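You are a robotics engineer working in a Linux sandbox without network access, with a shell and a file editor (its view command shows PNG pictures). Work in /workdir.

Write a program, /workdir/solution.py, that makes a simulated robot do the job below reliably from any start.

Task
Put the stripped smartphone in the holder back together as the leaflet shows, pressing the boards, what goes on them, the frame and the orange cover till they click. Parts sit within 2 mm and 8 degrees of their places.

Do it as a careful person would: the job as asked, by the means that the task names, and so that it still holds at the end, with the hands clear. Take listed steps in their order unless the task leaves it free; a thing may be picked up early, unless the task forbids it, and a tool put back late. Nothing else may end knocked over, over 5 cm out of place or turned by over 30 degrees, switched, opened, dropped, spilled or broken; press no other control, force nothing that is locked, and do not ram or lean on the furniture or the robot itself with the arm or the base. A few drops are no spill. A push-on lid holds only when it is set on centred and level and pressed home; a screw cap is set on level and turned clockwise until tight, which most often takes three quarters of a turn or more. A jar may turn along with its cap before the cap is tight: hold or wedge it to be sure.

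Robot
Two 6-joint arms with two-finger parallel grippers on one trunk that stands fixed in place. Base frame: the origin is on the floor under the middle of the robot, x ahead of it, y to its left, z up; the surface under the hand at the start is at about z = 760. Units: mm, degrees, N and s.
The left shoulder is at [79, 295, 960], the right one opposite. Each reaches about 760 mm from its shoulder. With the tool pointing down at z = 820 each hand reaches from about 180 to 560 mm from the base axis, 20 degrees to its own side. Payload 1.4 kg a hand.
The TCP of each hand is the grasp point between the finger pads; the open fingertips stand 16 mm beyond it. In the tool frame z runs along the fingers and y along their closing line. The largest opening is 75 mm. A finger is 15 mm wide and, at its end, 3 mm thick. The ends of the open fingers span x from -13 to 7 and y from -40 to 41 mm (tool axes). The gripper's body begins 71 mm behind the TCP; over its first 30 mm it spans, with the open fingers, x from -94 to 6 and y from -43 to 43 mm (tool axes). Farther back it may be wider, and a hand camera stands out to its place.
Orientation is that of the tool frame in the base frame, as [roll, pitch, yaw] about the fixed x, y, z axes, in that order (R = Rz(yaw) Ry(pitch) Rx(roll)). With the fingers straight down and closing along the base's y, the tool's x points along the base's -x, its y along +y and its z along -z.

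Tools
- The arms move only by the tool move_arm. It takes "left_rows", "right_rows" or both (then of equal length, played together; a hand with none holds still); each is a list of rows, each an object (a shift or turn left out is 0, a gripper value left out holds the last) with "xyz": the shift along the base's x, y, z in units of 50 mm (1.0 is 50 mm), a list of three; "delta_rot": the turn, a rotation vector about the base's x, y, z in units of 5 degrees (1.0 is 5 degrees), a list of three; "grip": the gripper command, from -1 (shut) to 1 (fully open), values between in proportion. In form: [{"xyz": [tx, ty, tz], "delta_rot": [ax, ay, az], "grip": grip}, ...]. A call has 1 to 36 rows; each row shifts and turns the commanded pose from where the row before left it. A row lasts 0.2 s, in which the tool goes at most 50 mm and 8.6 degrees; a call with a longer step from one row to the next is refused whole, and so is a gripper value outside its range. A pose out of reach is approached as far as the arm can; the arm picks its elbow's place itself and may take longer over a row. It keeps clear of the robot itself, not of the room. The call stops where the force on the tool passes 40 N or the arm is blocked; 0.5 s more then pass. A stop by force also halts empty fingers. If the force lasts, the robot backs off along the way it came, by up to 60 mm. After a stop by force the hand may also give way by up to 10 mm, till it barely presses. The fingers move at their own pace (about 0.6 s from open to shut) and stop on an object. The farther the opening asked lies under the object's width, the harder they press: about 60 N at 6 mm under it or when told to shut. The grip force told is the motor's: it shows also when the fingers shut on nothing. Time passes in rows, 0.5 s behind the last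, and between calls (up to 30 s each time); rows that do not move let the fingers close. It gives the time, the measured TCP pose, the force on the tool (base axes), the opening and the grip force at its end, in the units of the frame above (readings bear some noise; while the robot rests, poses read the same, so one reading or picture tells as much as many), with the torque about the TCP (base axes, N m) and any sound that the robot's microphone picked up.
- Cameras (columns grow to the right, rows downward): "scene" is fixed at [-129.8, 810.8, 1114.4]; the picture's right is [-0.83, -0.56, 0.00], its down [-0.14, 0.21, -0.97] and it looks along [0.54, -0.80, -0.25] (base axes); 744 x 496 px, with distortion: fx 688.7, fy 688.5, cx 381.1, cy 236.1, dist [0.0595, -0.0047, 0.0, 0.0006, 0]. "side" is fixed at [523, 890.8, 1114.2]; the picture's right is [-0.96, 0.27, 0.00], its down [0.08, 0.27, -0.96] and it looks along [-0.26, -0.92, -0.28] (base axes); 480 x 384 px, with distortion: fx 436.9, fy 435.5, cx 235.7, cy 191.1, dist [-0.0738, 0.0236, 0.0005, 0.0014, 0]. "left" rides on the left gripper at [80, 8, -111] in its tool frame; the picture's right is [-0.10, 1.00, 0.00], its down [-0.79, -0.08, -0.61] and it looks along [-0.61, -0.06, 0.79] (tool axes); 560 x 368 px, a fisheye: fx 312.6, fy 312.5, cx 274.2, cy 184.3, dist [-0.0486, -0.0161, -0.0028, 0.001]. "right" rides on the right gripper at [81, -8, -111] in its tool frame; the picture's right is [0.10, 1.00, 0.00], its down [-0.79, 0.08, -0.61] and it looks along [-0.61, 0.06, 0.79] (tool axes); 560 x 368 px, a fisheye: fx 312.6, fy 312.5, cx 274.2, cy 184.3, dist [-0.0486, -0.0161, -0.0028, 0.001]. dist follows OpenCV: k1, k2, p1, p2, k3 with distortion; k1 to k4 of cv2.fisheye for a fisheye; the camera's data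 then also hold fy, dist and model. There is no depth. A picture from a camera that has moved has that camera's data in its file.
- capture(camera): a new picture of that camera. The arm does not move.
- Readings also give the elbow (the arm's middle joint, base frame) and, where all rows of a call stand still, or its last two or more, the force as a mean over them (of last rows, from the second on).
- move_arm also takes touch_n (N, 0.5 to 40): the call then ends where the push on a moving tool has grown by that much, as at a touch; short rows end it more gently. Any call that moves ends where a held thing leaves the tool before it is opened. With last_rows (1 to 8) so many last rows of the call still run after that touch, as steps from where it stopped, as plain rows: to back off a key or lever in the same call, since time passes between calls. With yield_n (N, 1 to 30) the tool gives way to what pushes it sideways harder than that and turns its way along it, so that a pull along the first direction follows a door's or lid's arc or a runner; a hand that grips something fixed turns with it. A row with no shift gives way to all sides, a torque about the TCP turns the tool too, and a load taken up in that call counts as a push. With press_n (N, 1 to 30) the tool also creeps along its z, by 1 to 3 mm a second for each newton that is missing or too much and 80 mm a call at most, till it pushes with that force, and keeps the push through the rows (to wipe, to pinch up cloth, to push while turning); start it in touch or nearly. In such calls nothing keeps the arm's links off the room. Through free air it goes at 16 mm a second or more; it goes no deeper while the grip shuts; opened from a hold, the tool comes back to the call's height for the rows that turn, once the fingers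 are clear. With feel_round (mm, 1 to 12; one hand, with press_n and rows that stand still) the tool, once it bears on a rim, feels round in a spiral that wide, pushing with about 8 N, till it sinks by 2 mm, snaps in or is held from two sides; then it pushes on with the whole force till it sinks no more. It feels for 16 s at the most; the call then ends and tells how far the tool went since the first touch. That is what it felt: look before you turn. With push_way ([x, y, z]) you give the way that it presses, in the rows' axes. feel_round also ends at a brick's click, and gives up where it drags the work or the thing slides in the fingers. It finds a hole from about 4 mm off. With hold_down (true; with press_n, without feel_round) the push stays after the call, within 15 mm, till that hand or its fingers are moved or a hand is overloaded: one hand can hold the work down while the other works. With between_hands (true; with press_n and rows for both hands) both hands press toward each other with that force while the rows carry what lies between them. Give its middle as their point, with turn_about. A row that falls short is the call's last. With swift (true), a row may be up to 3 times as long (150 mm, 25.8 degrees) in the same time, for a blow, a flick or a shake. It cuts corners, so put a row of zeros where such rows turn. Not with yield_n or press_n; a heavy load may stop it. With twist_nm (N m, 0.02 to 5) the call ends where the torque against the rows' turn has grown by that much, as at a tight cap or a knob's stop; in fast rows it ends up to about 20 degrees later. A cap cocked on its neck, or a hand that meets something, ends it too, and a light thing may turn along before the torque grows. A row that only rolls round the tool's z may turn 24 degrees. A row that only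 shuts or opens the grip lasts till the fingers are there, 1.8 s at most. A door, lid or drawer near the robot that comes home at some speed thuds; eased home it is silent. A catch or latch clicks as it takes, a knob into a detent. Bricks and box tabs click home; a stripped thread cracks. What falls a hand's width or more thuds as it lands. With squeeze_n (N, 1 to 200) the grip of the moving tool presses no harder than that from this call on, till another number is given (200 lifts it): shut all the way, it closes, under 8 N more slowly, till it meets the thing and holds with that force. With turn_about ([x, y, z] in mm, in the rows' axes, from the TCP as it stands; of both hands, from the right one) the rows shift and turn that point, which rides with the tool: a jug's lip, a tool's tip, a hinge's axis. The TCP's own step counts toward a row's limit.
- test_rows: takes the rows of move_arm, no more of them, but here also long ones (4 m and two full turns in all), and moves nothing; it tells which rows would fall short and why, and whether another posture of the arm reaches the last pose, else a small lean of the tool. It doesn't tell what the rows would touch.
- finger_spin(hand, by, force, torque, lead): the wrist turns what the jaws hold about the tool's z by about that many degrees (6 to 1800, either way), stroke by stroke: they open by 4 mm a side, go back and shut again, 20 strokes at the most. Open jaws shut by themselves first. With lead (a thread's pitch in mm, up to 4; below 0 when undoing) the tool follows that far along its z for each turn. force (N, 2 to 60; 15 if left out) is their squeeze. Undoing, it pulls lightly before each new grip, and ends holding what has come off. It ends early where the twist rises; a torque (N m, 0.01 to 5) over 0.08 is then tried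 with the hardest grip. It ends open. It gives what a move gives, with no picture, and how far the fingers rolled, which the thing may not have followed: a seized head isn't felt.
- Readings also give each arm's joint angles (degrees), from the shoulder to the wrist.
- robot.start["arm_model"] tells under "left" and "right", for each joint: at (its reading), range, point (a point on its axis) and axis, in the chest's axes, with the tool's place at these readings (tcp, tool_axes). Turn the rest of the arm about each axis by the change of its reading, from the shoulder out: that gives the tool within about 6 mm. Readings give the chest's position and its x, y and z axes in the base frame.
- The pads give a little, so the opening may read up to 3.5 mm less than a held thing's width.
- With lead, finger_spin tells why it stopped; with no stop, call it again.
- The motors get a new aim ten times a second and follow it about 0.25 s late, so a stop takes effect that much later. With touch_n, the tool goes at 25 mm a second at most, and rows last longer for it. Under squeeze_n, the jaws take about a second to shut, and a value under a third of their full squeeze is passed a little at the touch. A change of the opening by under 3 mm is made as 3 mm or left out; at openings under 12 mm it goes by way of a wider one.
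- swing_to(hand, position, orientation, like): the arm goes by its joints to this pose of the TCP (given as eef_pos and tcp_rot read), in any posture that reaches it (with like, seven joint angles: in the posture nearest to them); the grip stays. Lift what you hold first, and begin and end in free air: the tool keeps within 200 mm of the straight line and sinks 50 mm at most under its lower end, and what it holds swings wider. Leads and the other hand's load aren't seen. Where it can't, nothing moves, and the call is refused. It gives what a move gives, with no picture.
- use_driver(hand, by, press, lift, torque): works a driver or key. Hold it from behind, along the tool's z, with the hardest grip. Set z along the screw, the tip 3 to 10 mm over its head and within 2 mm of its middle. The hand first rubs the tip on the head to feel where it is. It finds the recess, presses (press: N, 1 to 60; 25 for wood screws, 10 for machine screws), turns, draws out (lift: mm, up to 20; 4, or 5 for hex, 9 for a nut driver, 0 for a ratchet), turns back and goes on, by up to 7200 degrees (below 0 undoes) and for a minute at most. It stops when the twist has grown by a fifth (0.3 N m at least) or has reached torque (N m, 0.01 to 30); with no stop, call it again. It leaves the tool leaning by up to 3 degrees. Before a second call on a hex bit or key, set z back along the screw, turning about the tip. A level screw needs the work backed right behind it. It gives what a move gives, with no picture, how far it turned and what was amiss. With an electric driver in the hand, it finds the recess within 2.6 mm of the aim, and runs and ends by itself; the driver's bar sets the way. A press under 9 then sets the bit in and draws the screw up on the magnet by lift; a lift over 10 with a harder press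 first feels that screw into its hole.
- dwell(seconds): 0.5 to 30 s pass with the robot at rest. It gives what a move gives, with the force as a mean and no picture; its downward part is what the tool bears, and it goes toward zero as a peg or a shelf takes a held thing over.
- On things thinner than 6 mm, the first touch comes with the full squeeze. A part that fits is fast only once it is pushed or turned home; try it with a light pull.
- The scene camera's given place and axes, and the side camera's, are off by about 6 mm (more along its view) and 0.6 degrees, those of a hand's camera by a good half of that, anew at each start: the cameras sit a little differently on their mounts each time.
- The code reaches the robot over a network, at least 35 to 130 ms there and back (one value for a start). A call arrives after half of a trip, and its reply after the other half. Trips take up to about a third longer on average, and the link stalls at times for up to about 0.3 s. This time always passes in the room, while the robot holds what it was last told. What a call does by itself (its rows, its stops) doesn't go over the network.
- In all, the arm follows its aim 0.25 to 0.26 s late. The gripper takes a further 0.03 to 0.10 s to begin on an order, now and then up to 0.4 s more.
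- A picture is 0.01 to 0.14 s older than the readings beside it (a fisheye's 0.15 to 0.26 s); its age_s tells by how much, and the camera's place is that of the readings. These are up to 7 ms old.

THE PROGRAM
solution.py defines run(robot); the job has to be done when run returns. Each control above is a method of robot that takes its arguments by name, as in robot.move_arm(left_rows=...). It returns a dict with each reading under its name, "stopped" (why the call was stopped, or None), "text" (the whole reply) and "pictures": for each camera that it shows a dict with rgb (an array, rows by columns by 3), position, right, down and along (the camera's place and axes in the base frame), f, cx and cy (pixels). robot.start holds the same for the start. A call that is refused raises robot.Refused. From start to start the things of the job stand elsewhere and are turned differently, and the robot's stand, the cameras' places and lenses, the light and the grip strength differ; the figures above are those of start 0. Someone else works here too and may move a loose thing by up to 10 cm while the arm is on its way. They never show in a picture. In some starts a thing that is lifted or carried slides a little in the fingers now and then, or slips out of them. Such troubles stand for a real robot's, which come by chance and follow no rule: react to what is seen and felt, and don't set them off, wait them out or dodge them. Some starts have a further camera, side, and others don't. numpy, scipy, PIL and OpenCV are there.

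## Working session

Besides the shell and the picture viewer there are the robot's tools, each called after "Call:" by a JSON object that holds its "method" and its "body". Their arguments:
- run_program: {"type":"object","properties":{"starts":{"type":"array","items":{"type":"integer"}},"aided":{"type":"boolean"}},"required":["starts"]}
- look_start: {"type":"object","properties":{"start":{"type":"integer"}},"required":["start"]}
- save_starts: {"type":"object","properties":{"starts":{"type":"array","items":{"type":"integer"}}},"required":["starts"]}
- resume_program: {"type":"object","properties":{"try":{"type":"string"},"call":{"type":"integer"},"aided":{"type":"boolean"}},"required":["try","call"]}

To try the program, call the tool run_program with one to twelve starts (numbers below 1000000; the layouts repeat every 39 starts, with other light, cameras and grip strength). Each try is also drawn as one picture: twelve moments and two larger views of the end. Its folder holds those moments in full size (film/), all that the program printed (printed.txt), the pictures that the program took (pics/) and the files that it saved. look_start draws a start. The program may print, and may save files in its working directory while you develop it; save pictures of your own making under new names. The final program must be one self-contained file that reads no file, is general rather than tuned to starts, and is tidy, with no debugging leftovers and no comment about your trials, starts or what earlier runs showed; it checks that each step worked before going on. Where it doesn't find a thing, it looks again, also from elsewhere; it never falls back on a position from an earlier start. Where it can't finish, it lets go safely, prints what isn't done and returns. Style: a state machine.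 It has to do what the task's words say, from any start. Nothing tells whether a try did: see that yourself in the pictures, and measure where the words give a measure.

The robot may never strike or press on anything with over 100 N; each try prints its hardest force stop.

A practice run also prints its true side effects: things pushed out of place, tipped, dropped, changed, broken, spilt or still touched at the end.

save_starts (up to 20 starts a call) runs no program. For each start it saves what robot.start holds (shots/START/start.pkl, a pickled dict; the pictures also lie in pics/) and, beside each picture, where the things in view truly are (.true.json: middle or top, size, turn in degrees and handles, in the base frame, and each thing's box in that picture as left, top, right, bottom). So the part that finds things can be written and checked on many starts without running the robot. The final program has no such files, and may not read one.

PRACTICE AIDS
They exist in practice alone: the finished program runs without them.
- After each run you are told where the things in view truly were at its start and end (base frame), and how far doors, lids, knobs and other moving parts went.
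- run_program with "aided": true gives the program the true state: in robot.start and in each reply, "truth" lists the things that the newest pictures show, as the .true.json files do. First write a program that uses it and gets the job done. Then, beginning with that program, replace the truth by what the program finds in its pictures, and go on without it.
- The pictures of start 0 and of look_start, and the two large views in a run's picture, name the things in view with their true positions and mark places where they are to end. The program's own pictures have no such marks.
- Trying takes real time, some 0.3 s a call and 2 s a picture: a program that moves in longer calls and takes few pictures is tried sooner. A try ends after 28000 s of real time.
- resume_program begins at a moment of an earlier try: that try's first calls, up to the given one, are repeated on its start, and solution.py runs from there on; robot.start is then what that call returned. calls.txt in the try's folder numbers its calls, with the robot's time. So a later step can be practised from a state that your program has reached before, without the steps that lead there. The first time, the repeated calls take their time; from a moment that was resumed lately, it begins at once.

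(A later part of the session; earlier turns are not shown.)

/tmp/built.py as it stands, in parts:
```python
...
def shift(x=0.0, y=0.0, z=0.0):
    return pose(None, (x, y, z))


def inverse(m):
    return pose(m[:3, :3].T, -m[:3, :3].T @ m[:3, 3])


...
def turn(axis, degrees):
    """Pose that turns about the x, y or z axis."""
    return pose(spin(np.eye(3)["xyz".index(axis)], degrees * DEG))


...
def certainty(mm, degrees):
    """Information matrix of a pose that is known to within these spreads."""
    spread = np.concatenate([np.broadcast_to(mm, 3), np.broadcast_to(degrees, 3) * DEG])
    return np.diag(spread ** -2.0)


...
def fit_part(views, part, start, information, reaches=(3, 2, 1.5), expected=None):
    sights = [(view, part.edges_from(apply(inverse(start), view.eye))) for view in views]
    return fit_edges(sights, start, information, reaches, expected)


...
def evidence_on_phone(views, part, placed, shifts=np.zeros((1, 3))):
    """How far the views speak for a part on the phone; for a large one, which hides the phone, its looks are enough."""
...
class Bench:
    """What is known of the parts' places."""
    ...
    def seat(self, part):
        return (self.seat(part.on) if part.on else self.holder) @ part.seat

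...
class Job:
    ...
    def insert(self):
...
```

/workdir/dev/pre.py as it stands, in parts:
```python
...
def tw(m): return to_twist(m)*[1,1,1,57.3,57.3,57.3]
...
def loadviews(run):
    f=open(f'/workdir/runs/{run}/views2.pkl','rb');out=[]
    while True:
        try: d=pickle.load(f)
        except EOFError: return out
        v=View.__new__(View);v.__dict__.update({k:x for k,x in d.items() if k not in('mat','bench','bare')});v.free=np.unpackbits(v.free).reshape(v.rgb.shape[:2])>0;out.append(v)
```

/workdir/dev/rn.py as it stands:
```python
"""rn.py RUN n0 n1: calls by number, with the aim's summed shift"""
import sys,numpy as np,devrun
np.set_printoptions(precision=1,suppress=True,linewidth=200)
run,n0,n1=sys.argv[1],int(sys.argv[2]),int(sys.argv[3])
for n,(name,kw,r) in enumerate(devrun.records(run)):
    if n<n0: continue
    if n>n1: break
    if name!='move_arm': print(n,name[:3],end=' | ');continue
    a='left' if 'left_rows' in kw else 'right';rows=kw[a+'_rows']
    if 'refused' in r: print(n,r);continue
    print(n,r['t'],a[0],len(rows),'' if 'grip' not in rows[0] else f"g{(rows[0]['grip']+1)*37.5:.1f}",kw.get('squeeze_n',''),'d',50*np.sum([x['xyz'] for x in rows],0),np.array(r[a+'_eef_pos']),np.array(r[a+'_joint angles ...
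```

```bash
cd /workdir/dev; awk '/^== PLAN mid frame/{on=1} on' ../runs/038_start327/log.txt | cut -c1-150 | grep -v "near share\|fits" | head -90; awk '/^== PLAN link strip/{on=1} /^== PLAN connector/{on=0} on' ../runs/038_start327/log.txt | cut -c1-150 | grep -v "near share\|fits\|found [^l]" | head -60
```

```text
== PLAN mid frame t 1777.0 cpu 317
  hold ('left', 0, 90, -3) -4.6 (0, 0) False
== PICK mid frame t 1777.0 cpu 319
  spot 1.39 [-8.27 -5.45  0.    0.    0.    0.73]
  off the grasp 10 [ 0.04 -0.01  5.42]
  off the grasp 10 [-1.32  0.4   4.53]
  off the grasp 10 [-2.79  0.64  4.37]
  at grasp 10 [ 3.9   0.95 -2.46 -0.77  2.02 -0.22] [-1.72 62.14 68.11 81.73 85.28 12.96]
  missed -55.6 0.0 stopped in row 2 (left hand): the force on the tool passed its limit at 40 N (the readings are from after the stop); the commanded 
== RECOVER mid frame t 1843.8 cpu 322
== EXAMINE mid frame t 1845.7 cpu 322
  not here [-64.28 240.74   5.26]
== NEXT mid frame t 1856.6 cpu 331
== SURVEY mid frame t 1856.6 cpu 331
  found rear cover 1.68 0.0 [ -30.8  -276.4     0.      0.      0.     94.67]
  found mid frame 1.24 0.0 [-123.2   292.8     0.      0.      0.    -51.32]
  found link strip 0.19 -6.0 [109.76 293.72  -6.     0.     0.   162.68]
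  found vibration motor -0.36 0.0 [-183.04  296.12    4.92   70.84   66.81   66.81]
== NEXT mid frame t 1899.3 cpu 351
== PLAN mid frame t 1899.3 cpu 351
  hold ('left', 0, 90, -2) -4.3 (0, 0) False
== PICK mid frame t 1899.3 cpu 351
  spot 1.04 [-3.5  -1.81  0.    0.    0.   -3.6 ]
  at grasp 3 [ 0.39  0.52  0.44  0.04  0.2  -0.12] [-20.11  37.96 105.2   52.47  84.24  21.7 ]
  held share 0.84 like 0.26 [ 0.17 -0.53 -1.18  1.18 -0.09  0.05]
  shut -0.8 out 6.07 4.0
== INSERT mid frame t 1935.6 cpu 353
TROUBLE the left arm can't get to its goal stopped in row 5 (left hand): the arm was blocked; the commanded pose is now the measured one
== RECOVER mid frame t 1942.9 cpu 353
  opened 8.9 0.0 [14.08 -4.23 -0.12] {'snap': 9, 'pop': 1}
== CHECK mid frame t 1949.7 cpu 353
  sight mid frame score 0.10 [ 0.61 -2.41 -1.09 -0.95 -1.02 -1.44]
  sight mid frame score -0.06 [ 0.18 -0.06  0.    0.21 -0.89  0.14]
  sight mid frame score -0.06 [ 0.18 -0.06  0.    0.21 -0.89  0.14]
  sight mid frame score -0.06 [ 0.18 -0.06  0.    0.21 -0.89  0.14]
== PRESS mid frame t 1962.7 cpu 359
  pressed [-0.4 -0.8 21.1] False [  1.22 -10.77   3.78]
  pressed [-1.2 -0.2 28.4] False [-0.27 -9.64  1.34]
== CHECK mid frame t 1984.3 cpu 359
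  sight mid frame score -0.04 [-0.08  0.08 -0.31 -1.21 -0.71 -0.03]
  sight mid frame score -0.06 [-0.34 -0.38 -0.36 -0.91  0.18  0.08]
  sight mid frame score -0.04 [ -2.98 -20.6    0.58  -0.63   0.01   0.47]
  sight mid frame score -0.03 [ -2.82 -27.12   0.29  -0.21  -0.02   0.91]
== NEXT mid frame t 2000.7 cpu 367
== REVIEW mid frame t 2000.7 cpu 367
== CHECK mid frame t 2000.7 cpu 367
  sight mid frame score 0.02 [-2.97 -5.01  3.04 -0.82  0.95  0.4 ]
  sight mid frame score -0.10 [ 0.16 -0.77 -1.14  0.67  0.47  0.53]
  sight mid frame score -0.08 [ -5.19 -20.21   4.02   0.68  -2.24   1.39]
  sight mid frame score -0.10 [ 0.16 -0.77 -1.14  0.67  0.47  0.53]
== PRESS mid frame t 2020.6 cpu 373
  pressed [ 2.5 -2.9 23. ] False [  1.49 -10.29   3.89]
  pressed [ 0.3 -1.4 28.1] False [-0.47 -9.37  1.34]
== CHECK mid frame t 2040.7 cpu 373
  sight mid frame score -0.11 [-0.2   0.25  0.02 -0.98 -0.38  0.13]
  sight mid frame score -0.07 [-0.6  -0.2  -0.22 -0.74  0.7  -0.05]
  sight mid frame score -0.07 [-0.6  -0.2  -0.22 -0.74  0.7  -0.05]
  sight mid frame score -0.07 [  3.03 -26.96   0.31  -0.43   0.58   9.55]
== NEXT mid frame t 2057.0 cpu 380
== REVIEW mid frame t 2057.0 cpu 380
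== NEXT mid frame t 2057.0 cpu 380
== PLAN rear cover t 2057.0 cpu 380
  hold ('right', 0, -90, 0) -13.8 (0, 0) [ -10.   -240.      0.      0.     -0.    180.01]
== PICK rear cover t 2057.0 cpu 384
  spot 1.62 [-0.8   0.06  0.    0.    0.    1.4 ]
  at grasp 2 [-0.18  0.73  0.28 -0.28  0.16 -0.19] [ 11.6   35.7  103.88  42.4   92.12   5.3 ]
  held share 0.91 like 0.22 [-0.03  0.86  0.5  -0.12 -0.13 -0.24]
  shut -1.05 out 5.77 4.0
== LAY_DOWN rear cover t 2083.8 cpu 385
  opened 15.95 0.1 [-0.01  0.1   0.08] {'snap': 9, 'pop': 1}
== NEXT rear cover t 2099.3 cpu 385
== PLAN rear cover t 2099.3 cpu 385
  hold ('right', 0, 90, 1) -6.7 (0, 0) False
== PICK rear cover t 2099.3 cpu 385
  spot 1.43 [-0.8  0.   0.   0.   0.   0. ]
  at grasp 4 [ 1.06  0.31 -0.04 -0.01  0.08 -0.49] [ 15.56  32.11 108.51  43.51 101.83 105.39]
  held share 0.85 like 0.13 [-0.04 -0.11  0.22 -0.05 -0.04 -0.45]
  shut -1.25 out 5.21 4.0
== INSERT rear cover t 2121.1 cpu 386
  q [ 45.74  58.12  51.61  64.32  84.31 -43.58]
  held share 0.91 like 0.18 [ 0.05 -0.12  0.05 -0.1  -0.15  0.09]
  landed 3 [-0.2  -0.04  9.13] -> [ 1.05 -0.41  2.34] yaw -0.0
  dragged 0 [2.94]
  dragged 1 [1.26]
  cornered [-1. -1.] [4.65 0.94 0.12] yaw 0.4
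  held share 0.87 like 0.18 [ 0.02 -0.03  0.04 -0.21 -0.09  0.03]
  landed 5 [-0.29 -0.03  8.52] -> [-0.69  1.82  1.76] yaw 0.3
  dragged 0 [-1.23  2.53]
  dragged 1 [3.]
  cornered [-1.  1.] [ 1.35  3.51 -0.34] yaw -0.2
== PLAN link strip t 1453.1 cpu 241
  hold ('left', 0, -90, 0) -4.1 (0, 0) False
== PICK link strip t 1453.1 cpu 243
  spot 0.44 [-0.85  1.96  0.    0.    0.    0.99]
  at grasp 2 [-0.01 -0.64 -0.39 -0.24  0.04  0.18] [ 53.66  29.41 115.41  35.5   89.5   12.54]
  missed -7.0 28.7 None
== RECOVER link strip t 1469.4 cpu 243
== EXAMINE link strip t 1471.7 cpu 243
  not here [-180.15   13.5     2.77]
== NEXT link strip t 1482.4 cpu 246
== SURVEY link strip t 1482.4 cpu 246
  found link strip 0.53 0.0 [-180.28   11.02    0.      0.      0.     40.66]
== NEXT link strip t 1521.2 cpu 258
== PLAN link strip t 1521.2 cpu 258
  hold ('left', 0, -90, 0) -2.6 (0, 0) False
== PICK link strip t 1521.2 cpu 258
  spot 0.36 [ 0.23  0.91  0.    0.    0.   -0.5 ]
  at grasp 3 [ 0.78 -0.78  0.31 -0.17  0.58  0.01] [ 54.27  29.8  115.    36.02  89.35   8.87]
  missed -7.0 14.2 None
== RECOVER link strip t 1552.7 cpu 259
== EXAMINE link strip t 1554.9 cpu 259
  not here [-181.04   12.83    2.77]
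== NEXT link strip t 1572.9 cpu 262
== SURVEY link strip t 1572.9 cpu 262
  found link strip 0.24 -6.0 [ 97.64 277.94  -6.     0.     0.   161.34]
== NEXT link strip t 1608.7 cpu 282
== PLAN link strip t 1608.7 cpu 282
== EXAMINE link strip t 1608.7 cpu 282
  examined link strip 0.11 -6.0 [100.38 278.9   -6.     0.     0.    -3.99]
== PLAN link strip t 1646.8 cpu 287
== EXAMINE link strip t 1646.8 cpu 288
  examined link strip 0.15 -6.0 [ 99.68 276.8   -6.     0.     0.    -2.01]
== PLAN link strip t 1672.4 cpu 294
== EXAMINE link strip t 1672.4 cpu 295
  examined link strip 0.19 -6.0 [ 98.66 274.08  -6.     0.     0.    -4.66]
== PLAN link strip t 1698.5 cpu 300
== EXAMINE link strip t 1698.5 cpu 301
  examined link strip 0.14 -6.0 [ 98.94 275.06  -6.     0.     0.    -6.67]
== PLAN link strip t 1723.3 cpu 306
SKIP link strip
== NEXT link strip t 1730.4 cpu 307
```

```bash
cd /workdir/dev; cat > /tmp/tflip.py <<'E'
import sys; sys.path.insert(0,'/workdir/dev')
from pre import *
V={v.n:v for v in loadviews('038_start330')}
ns=[n for n in V if 1143<=n<=1235]
b=Bench(); part=[p for p in b.parts if p.name.startswith('vib')][0]; goal=b.seat(part)
print(ns)
flip=goal@shift(*part.middle)@turn('x',180)@shift(*-part.middle)
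for grp in ([1175,1177],[1175,1177,1183,1188],[1190,1192,1202,1204],[1212,1214,1216,1222],[384,386],[392,394,399,404]):
    vs=[V[n] for n in grp]
    for name,p in (('up',goal),('flip',flip)):
        f=fit_part(vs,part,p,certainty(1.5,8),(3,2,1.5,1.5))
        print(grp,name,round(evidence_on_phone(vs,part,f.pose)[0],2),round(f.share,2),tw(inverse(p)@f.pose))
E
python /tmp/tflip.py
```

```text
[1143, 1145, 1147, 1150, 1152, 1154, 1156, 1158, 1160, 1165, 1170, 1172, 1175, 1177, 1183, 1188, 1190, 1192, 1202, 1204, 1206, 1212, 1214, 1216, 1222, 1225, 1229, 1231, 1234]
[1175, 1177] up -0.74 0.53 [-0.   -0.29  0.48  3.33 -0.79 -0.  ]
[1175, 1177] flip -0.6 0.72 [-0.03  0.5  -0.46  3.42  1.79  0.  ]
[1175, 1177, 1183, 1188] up -0.73 0.54 [-0.01  0.19  0.22  3.4  -0.36 -0.  ]
[1175, 1177, 1183, 1188] flip -0.6 0.72 [-0.04  0.01 -0.16  3.32  0.33  0.  ]
[1190, 1192, 1202, 1204] up -0.7 0.44 [ 0.41  0.28 -0.   -0.74 -0.54  0.  ]
[1190, 1192, 1202, 1204] flip -0.54 0.68 [ 0.67 -0.3   0.2  -0.55  0.66  0.  ]
[1212, 1214, 1216, 1222] up -0.72 0.52 [ 0.24  0.42  0.19 -3.23 -0.41  0.  ]
[1212, 1214, 1216, 1222] flip -0.57 0.78 [ 0.22 -0.68 -0.17 -2.75  0.66  0.  ]
[384, 386] up 0.01 0.87 [-0.55  0.32  0.14  0.45 -1.99  0.  ]
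[384, 386] flip -0.52 0.67 [ 0.98 -0.07  1.17 -0.91  3.49  0.01]
[392, 394, 399, 404] up -0.31 0.69 [-0.82  0.47  0.15  0.64 -2.1  -0.  ]
[392, 394, 399, 404] flip -0.57 0.78 [-0.86 -0.51 -0.07  1.39  3.18 -0.  ]
```

```bash
cd /workdir/dev; grep -n "^== \(PICK\|INSERT\|RECOVER\) mid" ../runs/038_start327/log.txt; awk '$2>=1777 && $2<=1950' ../runs/038_start327/calls.txt | head -3; sed -n 1,5p ../runs/038_start327/calls.txt; python rn.py 038_start327 0 3000 | awk '{for(i=1;i<=NF;i++) if($i ~ /^19[2-5][0-9]\.[0-9]$/){print; break}}' | cut -c1-220
```

```text
538:== PICK mid frame t 1777.0 cpu 319
551:== RECOVER mid frame t 1843.8 cpu 322
563:== PICK mid frame t 1899.3 cpu 351
570:== INSERT mid frame t 1935.6 cpu 353
572:== RECOVER mid frame t 1942.9 cpu 353
1050 1777.0 s move_arm
1051 1785.5 s move_arm
1052 1787.4 s move_arm
1 2.6 s move_arm
2 5.2 s move_arm
3 8.8 s move_arm
4 8.9 s capture
5 10.8 s move_arm
1132 cap | 1133 1921.8 r 10   d [  17.2 -197.8  131.9] [ 271.7 -338.  1001.2] [-10.2  -3.7 103.2  79.5  90.    0.1] F [-1.8  1.  -1.6] w 45.4 0.0  
1134 1924.4 l 10 g65.6  d [  59.    23.4 -188.6] [335.1 362.2 802.4] [-19.4  35.  105.6  52.4  84.7  23.3] F [-1.  -1.4  0.3] w 65.8 0.2  
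1135 cap | 1136 1926.5 l 4   d [-6.3  1.3 -2.2] [328.  362.7 798. ] [-20.1  36.5 105.4  53.4  84.2  22. ] F [-0.4  0.2  0.3] w 65.8 0.0  
1137 cap | 1138 1928.0 l 3   d [ 0.7  1.  -5.6] [328.8 363.3 795.2] [-20.1  36.9 105.4  52.9  84.3  21.8] F [0.5 0.6 0.8] w 65.8 0.0  
1139 1929.2 l 3   d [-0.2  0.2 -3.3] [327.  363.  790.7] [-20.1  37.9 105.2  52.8  84.3  21.8] F [-1.7 -1.5  0.3] w 65.8 0.1  
1140 1930.4 l 3   d [ 1.1  0.5 -0.2] [328.5 363.3 790.1] [-20.1  37.9 105.2  52.5  84.2  21.7] F [-0.8 -0.4 -0.1] w 65.8 0.1  
1141 cap | 1142 1933.0 l 7 g0.0 45.0 d [0. 0. 0.] [329.3 362.7 790.2] [-20.   37.9 105.1  52.5  84.2  21.8] F [-1.5  0.1 -0.5] w 54.8 43.2  
1143 cap | 1144 1935.6 l 8   d [ 0.9 -0.6 22. ] [332.8 364.5 812.2] [-20.1  35.2 103.5  56.3  84.1  21.8] F [0.6 0.7 1. ] w 54.8 42.9  
1145 1939.0 l 14   d [  84.1 -267.5   10.4] [368.9 113.1 815.4] [ 18.3  31.2 107.6  48.1  75.8 111.2] F [-7.3  2.7  2.5] w 54.8 43.3  
1146 1941.0 l 7   d [ 44.6 -17.9   7.1] [370.5 105.  814. ] [ 19.2  31.6 107.6  46.7  75.2 112.5] F [-11.6   7.    8.8] w 54.8 43.2  pop
1147 1942.9 l 7   d [43.  -9.8  8.5] [354.4 110.6 815.1] [ 19.1  31.6 107.7  50.8  75.  111.3] F [-0.8  1.1  0.7] w 54.8 43.5 stopped in row 5 (left hand): the arm was blocked; the commanded pose  snap
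1148 1944.2 l 1 g0.0 2 d [0. 0. 0.] [367.2 106.1 814. ] [ 19.1  31.6 107.7  47.4  75.  111.7] F [-0.1 -0.2  0.8] w 55.5 6.0  
1149 1945.6 l 4   d [12.8 -4.5 -1.1] [367.4 105.3 813.6] [ 19.2  31.5 107.9  47.   74.9 111.8] F [-0.9  0.8  3.1] w 55.5 5.9  
1150 1947.5 l 5 g64.6 10 d [0. 0. 0.] [381.5 101.1 813.6] [ 19.1  31.5 107.9  43.3  74.9 111.9] F [0.6 0.2 0.6] w 64.5 0.0  
1151 1949.7 l 8   d [14.4 -5.  17.5] [397.5  95.6 830. ] [ 19.1  29.3 107.3  41.3  74.9 112.9] F [-1.  -0.2 -0.1] w 64.5 0.0  
1152 1951.5 l 5 g75.0 45 d [0. 0. 0.] [397.7  95.7 830.1] [ 19.1  29.3 107.3  41.3  74.9 112.9] F [-1.4 -0.1 -0.3] w 74.5 0.0  
1153 cap | 1154 1955.2 l 14 g75.0  d [ 25.3 -72.2   6.3] [425.2  22.1 837.6] [ 42.1  46.8  71.1  65.4 117.1 108.7] F [ 2.6 -2.4  0.1] w 74.5 0.0  
1155 cap | 1156 1959.2 l 12 g75.0  d [-11.4  11.2  -0.7] [412.2  33.6 836.4] [ 38.1  28.9 103.7  21.6 101.3  35.3] F [ 1.  -0.6 -1.1] w 74.5 0.0  
```

```bash
cd /workdir/dev; sed -n 150,450p src/40_arm.py
```

```text
    def hand(self):
        return self.hand_at(self.q)

    @property
    def kick(self):
        """A passing push of the aim that overcomes friction, which grows with the shoulder's load."""
        return (self.FRICTION + [0, 0.52 * DEG * abs(math.sin(self.q[1])), 0, 0, 0, 0]) * self.stickiness

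    @property
    def shoulder(self):
        return apply(self.base, self.chain.points[0])

    def joints_for(self, hand, near=None, margin=2.0):
        """The readings at which the true hand has this pose, or None."""
        tool = inverse(from_twist(self.state[self.BASE]) @ self.base) @ hand @ inverse(from_twist(self.state[self.SEAT]))
        guess = self.chain.guess(tool)
        q = None if guess is None else self.chain.solve(tool, guess if near is None else near, -4 * DEG)
        if q is None:
            return None
        q = q - self.slack(q, self.state)
        low, high = self.chain.limits
        return q if np.all(q > low + margin * DEG) and np.all(q < high - margin * DEG) else None

    def capture(self):
        """A picture from the hand's camera, with the readings that belong to it."""
        view = View(self.robot.capture(camera=self.name)["pictures"][self.name])
        view.q, view.opening = self.q, self.opening
        return view

    def inside(self, view):
        """A view as one of the hand's own frame, for looking at what the fingers hold."""
        view = copy.copy(view)
        view.camera = self.mount
        view.hide_hand(self.mount, 1)
        return view

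    def locate(self, view, edges, cargo=()):
        """Finds the bench in a picture, learns from it, and gives the view its true camera pose."""
        if self.load.any():     # a hand that presses is bent, and teaches nothing
            known = self.state.copy(), self.spread.copy(), self.seen_at, self.load
            self.load = np.zeros(6)
            self.spread[self.PLAY, self.PLAY] += np.diag((2 * self.PLAY_SPREAD) ** 2)
            self.locate(view, edges, cargo)
            self.state, self.spread, self.seen_at, self.load = known
            return view
        kept = np.ones(27)
        kept[self.PLAY] = 0.9 * np.exp(-np.abs(view.q - self.seen_at) / (1.5 * DEG))
        self.state, self.spread, self.seen_at = self.state * kept, self.spread * np.outer(kept, kept), view.q
        self.spread[self.PLAY, self.PLAY] += np.diag((1 - kept[self.PLAY] ** 2) * self.PLAY_SPREAD ** 2)
        hand = self.hand_at(view.q)
        view.camera = hand @ self.mount
        view.hide_hand(self.mount, 3, cargo)
        slopes = np.array([to_twist(hand @ inverse(self.hand_at(view.q, self.state + nudge))) / 1e-4
                           for nudge in 1e-4 * np.eye(27)]).T
        information = np.linalg.inv(slopes @ self.spread @ slopes.T)
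        fit = fit_edges([(view, edges)], np.eye(4), information, (6, 4, 2.5, 1.5))
        if fit.share < 0.5 or np.trace(np.linalg.inv(information)[:3, :3]) > 10 ** 2:
            tries = [fit_edges([(view, edges)], guess, information, (10, 7, 4, 2.5, 1.5), np.eye(4))
                     for guess in find_bench(view)]
            fit = max([fit] + tries, key=lambda f: f.matched)
        view.fit = fit      # dev
        if fit.matched > 40 and fit.share > 0.3:
            gain = self.spread @ slopes.T @ information
            self.state = self.state + gain @ to_twist(fit.pose)
            self.spread = self.spread - gain @ (np.linalg.inv(information) - np.linalg.inv(fit.information)) @ gain.T
            self.spread = (self.spread + self.spread.T) / 2
            view.camera = inverse(fit.pose) @ view.camera
            left = inverse(self.hand_at(view.q)) @ view.camera @ inverse(self.mount)
            self.state[self.SEAT] = to_twist(from_twist(self.state[self.SEAT]) @ left)
        view.hand = view.camera @ inverse(self.mount)
        return view

    def find_mount(self, views):
        """Learns from the fingers' outlines how the camera truly sits on the hand."""
        for view in views:
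            view.camera = np.eye(4)
        sights = [(view, moved(finger_edges(view.opening), inverse(self.mount))) for view in views]
        tries = [fit_edges(sights, shift(x, y), certainty((2, 2, 4), 0.2), (8, 5, 3, 2, 1.5), np.eye(4))
                 for x in (-3, 0, 3) for y in (-3, 0, 3)]
        fit = max(tries, key=lambda f: f.matched)
        self.mount = self.mount @ inverse(fit.pose)
        return fit

    # -- room

    def clearance(self, hand, opening=FULL_OPENING):
        """How far the hand's body keeps from the bench, the leaflet and the robot's stand."""
        hull = apply(hand, HAND_HULL)
        near_holder = np.all(np.abs(hull[:, :2]) < np.array(HOLDER[:2]) + 30, axis=1)
        gaps = [(hull[:, 2] - np.where(near_holder, 32, 11)).min()]
        hull = np.vstack([hull, apply(hand, finger_corners(opening, 1)), apply(hand, finger_corners(opening, -1))])
        aside = np.maximum(LEAFLET_SPAN[0] - hull[:, 1], hull[:, 1] - LEAFLET_SPAN[1]) - 25
        gaps.append(np.maximum((hull - LEAFLET_FOOT) @ LEAFLET_NORMAL, aside).min())
        return min(*gaps, self.from_stand(hull))

    def from_stand(self, points):
        """How far points keep from the robot's stand, its shoulders and its other hand at rest."""
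        points = apply(inverse(self.base), points)
        return min(np.maximum(points[:, 0] - STAND_FRONT, points[:, 2] - STAND_TOP).min() - 10,
                   np.linalg.norm(np.abs(points[:, :2]) - np.abs(self.chain.points[0, :2]), axis=1).min() - PILLAR,
                   np.linalg.norm(points[:, :2] - PARKING[:2] * [1, -self.side], axis=1).min() - PARKED_RADIUS)

    def reach(self, hand, opening=FULL_OPENING, near=None):
        """Joint angles for a pose that leaves the hand room, or None."""
        return self.joints_for(hand, near) if self.clearance(hand, opening) > 3 else None

    def above(self, q):
        """Postures that lead from this one up to the travelling height."""
        hand, postures = self.hand_at(q), []
        inward = unit((self.shoulder - hand[:3, 3]) * [1, 1, 0])
        while hand[2, 3] < TRAVEL_Z - 1:
            rise = min(TRAVEL_Z - hand[2, 3], 25.0)
            for draw in (0, 0.3, 0.7, 1.5):
                higher = shift(*(rise * (UP + draw * inward))) @ hand
                found = self.joints_for(higher, postures[-1] if postures else q, 0.5)
                if found is not None and found[2] > min(q[2], 14 * DEG) - DEG:
                    break
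            else:
                break
            hand = higher
            postures += gently(postures[-1] if postures else q, found, 3)
        return postures

    def passable(self, start, end):
        ends = [self.hand_at(start), self.hand_at(end)]
        hands = [self.hand_at(start + (end - start) * part) for part in np.linspace(0, 1, 14)[1:-1]]
        return (min(map(self.clearance, hands)) > min(15, *(self.clearance(hand) - 3 for hand in ends))
                and min(hand[2, 3] for hand in hands) > min(TRAVEL_Z, *(hand[2, 3] for hand in ends)) - 8)

    def route(self, end):
        """Postures that lead to a goal over everything on the bench."""
        out, back = [self.aim] + self.above(self.aim), [end] + self.above(end)
        ways = [[]]
        for part in (0.3, 0.6, 1.0):
            ways.append([q + part * (self.rest - q) * [0, 1, 1, 1, 1, 0] for q in (out[-1], back[-1])])
        for way in ways:
            stops = [out[-1]] + way + [back[-1]]
            if all(self.passable(a, b) for a, b in zip(stops, stops[1:])):
                break
        return out[1:] + way + back[::-1]

    # -- moving

    def rows(self, path):
        tools = [self.chain.forward(q)[0] for q in [self.aim, *path]]
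        return [{"xyz": ((b[:3, 3] - a[:3, 3]) / 50).tolist(),
                 "delta_rot": (to_vector(b[:3, :3] @ a[:3, :3].T) / (5 * DEG)).tolist()}
                for a, b in zip(tools, tools[1:])]

    def play(self, path, opening=None, **options):
        """Sends joint angles as rows."""
        rows = self.rows(path)
        if opening is not None:
            rows[0]["grip"] = float(np.clip(2 * opening / FULL_OPENING - 1, -1, 1))
        for chunk in np.array_split(rows, math.ceil(len(rows) / 36)):
            self.read(self.robot.move_arm(**{self.name + "_rows": list(chunk)}, **options))
            if self.reply["stopped"]:
                self.aim, self.load = self.q.copy(), np.zeros(6)
            if self.gripped and (self.opening < self.gripped - 2.5 or self.squeeze < 8 or "left the tool" in str(self.reply["stopped"])):
                self.aim, self.gripped = self.q.copy(), None
                raise Dropped("the part slipped out of the fingers")
            if self.reply["stopped"]:
                return False
        self.aim = np.array(path[-1])
        return True

    def ramp(self, stops, speed=35.0, start=None):
        """Joint angles from the aim through these postures, in steps that a row can make."""
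        path = []
        for start, end in zip([self.aim if start is None else start] + stops, stops):
            knots = [self.chain.forward(start + (end - start) * part)[0] for part in np.linspace(0, 1, 7)]
            steps = np.array([apart(a, b) for a, b in zip(knots, knots[1:])])
            count = max(1, math.ceil(6.3 * (steps / (speed, min(7.5, speed))).max()))
            path += [start + (end - start) * i / count for i in range(1, count + 1)]
        return path

    def travel(self, end, opening=None, within=(14, 3)):
        """Goes through free air to within so many millimetres and degrees of a posture."""
        if end is None:
            raise Trouble(f"the {self.name} arm doesn't reach that far")
        self.stickiness = np.ones(6)
        for _ in range(3):
            path = self.ramp(self.route(end))
            way = np.sign(end - ([self.aim] + path)[max(len(path) - 3, 0)])
            went = self.play(path + [end + 0.9 * way * self.kick, end], opening)
            if went and np.all(np.array(apart(self.hand, self.hand_at(end))) < within):
                return
            self.aim = self.q.copy()
        raise Trouble(f"the {self.name} arm can't get to its goal")

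    def slopes(self, point, q):
        """How a point of the hand moves, and the hand turns, with each joint."""
        jacobian = np.kron(np.eye(2), self.base[:3, :3]) @ self.chain.forward(q + self.slack(q, self.state))[1]
        jacobian[:3] += np.cross(jacobian[3:].T, self.hand_at(q)[:3, :3] @ point).T
        return jacobian

    def step(self, stops, speed=12.0, opening=None, first=()):
        """Moves through these postures, with a kick that frees the joints from friction."""
        end = stops[-1]
        change = end - ([self.q] + stops)[-2]
        way = np.sign(change) * (np.abs(change) > self.LEAST)
        path = self.ramp([*first, *(q + way * self.kick for q in self.ramp(stops, speed, self.q))])
        if not self.play(path + [end, end], opening):
            raise Blocked(f"the {self.name} hand met something")

    def line(self, goal, point=TIP):
        """Postures that carry a point of the hand straight to where it is in a pose, a row apart."""
        start, stops = self.hand @ shift(*point), [self.q]
        miss = miss_between(start, goal @ shift(*point))
        count = math.ceil(max(np.linalg.norm(miss[:3]) / 12, np.linalg.norm(miss[3:]) / (3 * DEG), 0.1))
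        for part in np.arange(1, count + 1) / count:
            there = pose(from_vector(part * miss[3:]) @ start[:3, :3], start[:3, 3] + part * miss[:3])
            q = self.joints_for(there @ shift(*-point), stops[-1], 1.0)
            if q is None:
                raise Trouble(f"the {self.name} arm doesn't reach that far")
            stops += gently(stops[-1], q, 1.5)
        return stops[1:]

    def glide(self, goal, point=TIP, speed=12.0, opening=None):
        self.aim = self.q.copy()
        self.step(self.line(goal, point), speed, opening)

    def servo(self, goal, mm, degrees=1.0, point=TIP, tries=10):
        """Brings a point of the hand to where it is in a pose near by; tells whether it got within the tolerance."""
        tolerance = np.concatenate([np.broadcast_to(mm, 3), np.broadcast_to(degrees, 3) * DEG])
        weights = tolerance[:3].min() / tolerance
        for count in range(tries + 1):
            miss = miss_between(self.hand @ shift(*point), goal @ shift(*point))
            self.aim = self.q.copy()
            self.count = count      # dev
            if np.abs(miss / tolerance).max() < 1 + max(count - tries / 2, 0) / tries:
                return True
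            if count == tries:
                return False
            if np.linalg.norm(miss[:3]) > 5 or np.linalg.norm(miss[3:]) > 2.5 * DEG:
                self.glide(shift(z=np.clip(-0.25 * miss[2], 0, 5)) @ goal, point)       # long steps scatter
                continue
            slopes = self.slopes(point, self.q) * weights[:, None]
            reluctance = np.diag(np.array([0.2, 0.3, 1, 0.6, 1, 0.8]) * (1 if count else 0.3) / DEG) ** 2
            change = np.linalg.solve(slopes.T @ slopes + reluctance, slopes.T @ (weights * miss))
            before = self.q
            self.step([self.aim + change * (0.7 if count else 0.9)])
            made, asked = (self.q - before) * np.sign(change), np.abs(change) > 1.5 * self.LEAST
            self.stickiness *= np.where(asked & (made < 0.2 * np.abs(change)), 1.08, 1)
            self.stickiness *= np.where(asked & (made > 1.5 * np.abs(change) + self.LEAST), 0.9, 1)
            self.stickiness = np.clip(self.stickiness, 0.7, 1.4)

    def land(self, drop, early, point=TIP):
        """Goes straight down onto what lies this far below, or up to so much higher, and stays lightly on it."""
        self.aim, start = self.q.copy(), apply(self.hand, point)[2]
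        self.step(self.line(shift(z=-drop - 3.5) @ self.hand, point), 3.0)
        for _ in range(3):
            if start - apply(self.hand, point)[2] < drop - early:       # friction has held the arm up
                self.play([self.aim + self.line(shift(z=-2) @ self.hand, point)[-1] - self.q] * 2)
        self.load = self.aim - self.q

    def bear(self, forces, point=TIP, stops=None):
        """Presses with these forces in turn at a point of the hand, which meanwhile passes through postures."""
        anchor, path = self.aim - self.load - self.q, []
        for force, q in zip(forces, stops or [self.q] * len(forces)):
            slopes = self.slopes(point, q)
            self.load = slopes[:3].T @ force / self.STIFFNESS
            if stops:       # a joint that lags on its way down would lift the hand off
                self.load += self.kick * np.sign(stops[-1] - self.q) * (slopes[2] * (stops[-1] - self.q) < -0.5)
            else:       # a stretched arm digs in, or lifts off, where its shoulder lags behind a sideways move
                dive = abs(slopes[2, 1]) * np.linalg.solve(slopes, [*force[:2], 0, 0, 0, 0])[1]
                self.load[1] += self.kick[1] * np.interp(dive, (-7.8, -3, 2, 9.5), (-0.8, 0, 0, 1.4))
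            path.append(anchor + q + self.load)
        lag = np.linalg.norm(slopes[:3] @ self.load)
        if lag > self.MOST_LAG:
            self.load *= self.MOST_LAG / lag
            path += [path[-1], path[-1], anchor + q + self.load]
        if not self.play(self.ramp(path) + path[-1:]):
            raise Blocked(f"the {self.name} hand met something")

    def ease(self):
        """Stops pressing, all but enough to keep the hand from springing up."""
        goal = self.q + np.clip(self.load, -self.kick, self.kick) * [0, 0.6, 0.6, 0, 0, 0] - self.FLEX * self.load
        self.load = np.zeros(6)
        self.play(self.ramp([goal + 0.25 * (self.aim - goal), goal], 7) + [goal])

    def lift(self, rise):
        """Stops pressing and rises, straight or, where the arm is too short for that, towards the shoulder."""
        self.load = np.zeros(6)
        inward = unit((self.shoulder - self.hand[:3, 3]) * [1, 1, 0])
        goals = [shift(*(rise * (UP + draw * inward))) @ self.hand for draw in (0, 0.3, 0.8)]
        goal = next((goal for goal in goals if self.joints_for(goal, self.q, 1.0) is not None), goals[0])
        with contextlib.suppress(Blocked):
            self.step(self.line(goal), 8, None, self.ramp([self.q]) + [self.q])
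        for _ in range(2):
            if self.hand[2, 3] < goal[2, 3] - 0.4 * rise:
                log("  lift short", goal[2, 3] - self.hand[2, 3], rise)  # dev
                self.glide(shift(z=goal[2, 3] - self.hand[2, 3]) @ self.hand, speed=5)

    def grip(self, opening, squeeze):
        self.gripped = None
        self.play([self.aim] * (2 + min(5, int(abs(opening - self.opening) / 3))), opening, squeeze_n=squeeze)

    def park(self):
        if np.abs(self.q - self.rest).max() > 3 * DEG:
            self.travel(self.rest)
```

```bash
cd /workdir/dev; sed -n 1,40p src/40_arm.py; grep -n "TRAVEL_Z\|^FLOOR_Z\|^TIP\|JAW_Z =\|STAND_Z =" src/*; sed -n 85,149p src/40_arm.py; cat pre.py | head -40
```

```text
# ---------------------------------------------------------------- an arm

class Trouble(Exception):
    """A step that didn't go as planned."""


class Dropped(Trouble):
    """The part has left the fingers."""


class Blocked(Trouble):
    """The hand has met something, or takes its own firm push for that; it has eased off."""


def gently(start, end, degrees):
    """Postures up to the end, so many degrees apart at most: the wrist trails fast joints, and the hand swings out."""
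    return list(np.linspace(start, end, 1 + math.ceil(np.abs(end - start).max() / (degrees * DEG) + 1e-9))[1:])


class Chain:
    """An arm's joints as its motors reckon them, in the base frame."""

    def __init__(self, start, name):
        model = start["arm_model"][name]
        chest = pose(np.array(start["chest axes"]).T, start["chest position"])
        self.used = [i for i, (low, high) in enumerate(model["range"]) if high > low]
        self.zero = np.array(model["at"])[self.used] * DEG
        self.limits = np.array(model["range"])[self.used].T * DEG
        self.points = apply(chest, model["point"])[self.used]
        self.axes = unit(np.array(model["axis"]) @ chest[:3, :3].T)[self.used]
        self.tool = chest @ pose(np.array(model["tool_axes"]).T, model["tcp"])
        self.tool[:3, :3] = Rotation.from_matrix(self.tool[:3, :3]).as_matrix()

    def forward(self, q):
        """The tool's pose and its Jacobian."""
        rotation, place, axes, points = np.eye(3), np.zeros(3), [], []
        for axis, point, angle in zip(self.axes, self.points, q - self.zero):
            axes.append(rotation @ axis)
src/20_shapes.py:42:TABLE_Z, TABLE_EDGE, STAND_Z = -6.0, -220.0, 6.8
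src/20_shapes.py:47:JAW_Z = 19.3
src/20_shapes.py:49:FLOOR_Z = 19.5
src/20_shapes.py:50:TRAVEL_Z = 68.0
src/20_shapes.py:84:TIP_Z, TIP_HALF, TIP_THICK = 15.9, 6.0, 2.7
src/20_shapes.py:85:TIP = np.array([0, 0, TIP_Z])
src/40_arm.py:260:        while hand[2, 3] < TRAVEL_Z - 1:
src/40_arm.py:261:            rise = min(TRAVEL_Z - hand[2, 3], 25.0)
src/40_arm.py:277:                and min(hand[2, 3] for hand in hands) > min(TRAVEL_Z, *(hand[2, 3] for hand in ends)) - 8)

    A Kalman filter learns from each picture of the bench how the true hand differs from the
    readings: the base's pose, joint offsets, sag, the tool's seat and the joints' passing play.
    """

    BASE, OFFSET, SAG, SEAT, PLAY = slice(0, 6), slice(6, 12), slice(12, 15), slice(15, 21), slice(21, 27)
    PLAY_SPREAD = np.array([0.16, 0.1, 0.12, 0.24, 0.2, 0.2]) * DEG
    FRICTION = np.array([0.34, 0.97, 0.58, 0.29, 0.4, 0.53]) * DEG      # by how much a joint trails its aim
    LEAST = np.array([0.03, 0.04, 0.08, 0.08, 0.08, 0.2]) * DEG     # smaller steps aren't worth a kick
    STIFFNESS = np.array([80, 80, 80, 10, 10, 10.0]) * 1000     # N mm a radian
    FLEX = 0.07     # the share of a load by which the links bend
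    MOST_LAG = 118.0        # the robot takes an aim that stays farther off for a blocked arm

    def __init__(self, robot, name, sounds):
        self.robot, self.name, self.sounds = robot, name, sounds
        self.side = 1 if name == "left" else -1
        self.chain = Chain(robot.start, name)
        self.gripped = None     # the opening at which the fingers hold a part
        self.clicked = False
        self.read(robot.start)
        self.aim = self.q.copy()
        self.mount = inverse(self.reading) @ View(robot.start["pictures"][name]).camera
        self.base = np.eye(4)
        self.state = np.zeros(27)
        self.state[[4, 7]] = -0.8 * DEG, 0.65 * DEG
        self.spread = np.diag(np.concatenate([
            [20, 30, 5, 0.5 * DEG, 0.5 * DEG, 3 * DEG], np.array([1, 1, 1.5, 2.5, 2.5, 2.5]) * DEG,
            np.full(3, 0.7 * DEG), [0.5, 0.5, 0.5, 0.25 * DEG, 0.25 * DEG, 0.25 * DEG], self.PLAY_SPREAD]) ** 2)
        self.seen_at = self.q.copy()
        self.stickiness = np.ones(6)
        self.load = np.zeros(6)     # the part of the aim that makes the hand press
        self.rest = self.chain.solve(hand_pose(PARKING * [1, self.side, 1], 10 * self.side), self.q)

    # -- where the hand is

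    def read(self, reply):
        self.reply = reply
        angles = Rotation.from_euler("xyz", reply[self.name + "_tcp_rot"], degrees=True)
        self.reading = pose(angles.as_matrix(), reply[self.name + "_eef_pos"])
        joints = np.array(reply[self.name + "_joint angles"])[self.chain.used] * DEG
        tool, jacobian = self.chain.forward(joints)
        weights = np.repeat([1 / 0.04, 1 / (0.035 * DEG)], 3)
        slopes = jacobian * weights[:, None]
        self.q = joints + np.linalg.solve(slopes.T @ slopes + np.eye(6) / (0.05 * DEG) ** 2,
                                          slopes.T @ (weights * miss_between(tool, self.reading)))
        self.force = np.array(reply.get(self.name + "_mean force", reply[self.name + "_force"]))
        self.opening, self.squeeze = reply[self.name + "_width"], reply[self.name + "_grasp_force"]
        heard = str(reply.get("heard"))
        self.sounds.update(snap=heard.count("snap"), pop=heard.count("pop"))
        if "snap" in heard or "pop" in heard:
            self.clicked = heard.rfind("snap") > heard.rfind("pop")

    def slack(self, q, state):
        """True joint angles less the read ones."""
        slack = state[self.OFFSET] + state[self.PLAY]
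        slack[1:4] += state[self.SAG] * [math.sin(q[1]) + math.sin(q[1] + q[2]) - 1.5,
                                        math.sin(q[1] + q[2]) - 0.8, math.cos(q[1] + q[2] + q[3]) + 0.9]
        return slack

    def hand_at(self, q, state=None):
        state = self.state if state is None else state
        tool = self.chain.forward(q + self.slack(q, state))[0]
        return from_twist(state[self.BASE]) @ self.base @ tool @ from_twist(state[self.SEAT])

    @property
import sys; sys.path.insert(0,'/workdir/dev')
import devrun,pickle,time
from truth import truth
S=devrun.load(); globals().update({k:v for k,v in S.__dict__.items() if not k.startswith('__')})
np.set_printoptions(precision=2,suppress=True,linewidth=200)
_f={}
def P(*a):
    if 'log' not in _f: _f['log']=open('log.txt','w')
    print(*[round(x,2) if isinstance(x,float) else x for x in a],file=_f['log'],flush=True)
def tw(m): return to_twist(m)*[1,1,1,57.3,57.3,57.3]
OUT=[]
def flush(n=0):
    if 'v' not in _f: _f['v']=open('views2.pkl','wb')
    while len(OUT)>n: v=OUT.pop(0);pickle.dump({k:x for k,x in v.__dict__.items() if k not in('tints','fit','free','bare','shades','ceiling','mat','bench','usual')}|{'free':np.packbits(v.free),'share':v.fit.share,'matched':v.fit.matched},_f['v'])
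    _f['v'].flush()
def keep(v,job):
    v.tag=(job.arm.name,job.part and job.part.name);v.n=getattr(v,'n',job.robot.n);v.held=job.held if job.arm.gripped else None;v.mount=job.arm.mount;OUT.append(v);flush(3)
    if v.fit.share<.45: P('  (bench share',v.fit.share,v.fit.matched,'call',v.n,')')
S.log,S.keep,S.tw,S.time,S.DEV_CHECK=P,keep,tw,time,False
def loadviews(run):
    f=open(f'/workdir/runs/{run}/views2.pkl','rb');out=[]
    while True:
        try: d=pickle.load(f)
        except EOFError: return out
        v=View.__new__(View);v.__dict__.update({k:x for k,x in d.items() if k not in('mat','bench','bare')});v.free=np.unpackbits(v.free).reshape(v.rgb.shape[:2])>0;out.append(v)
```

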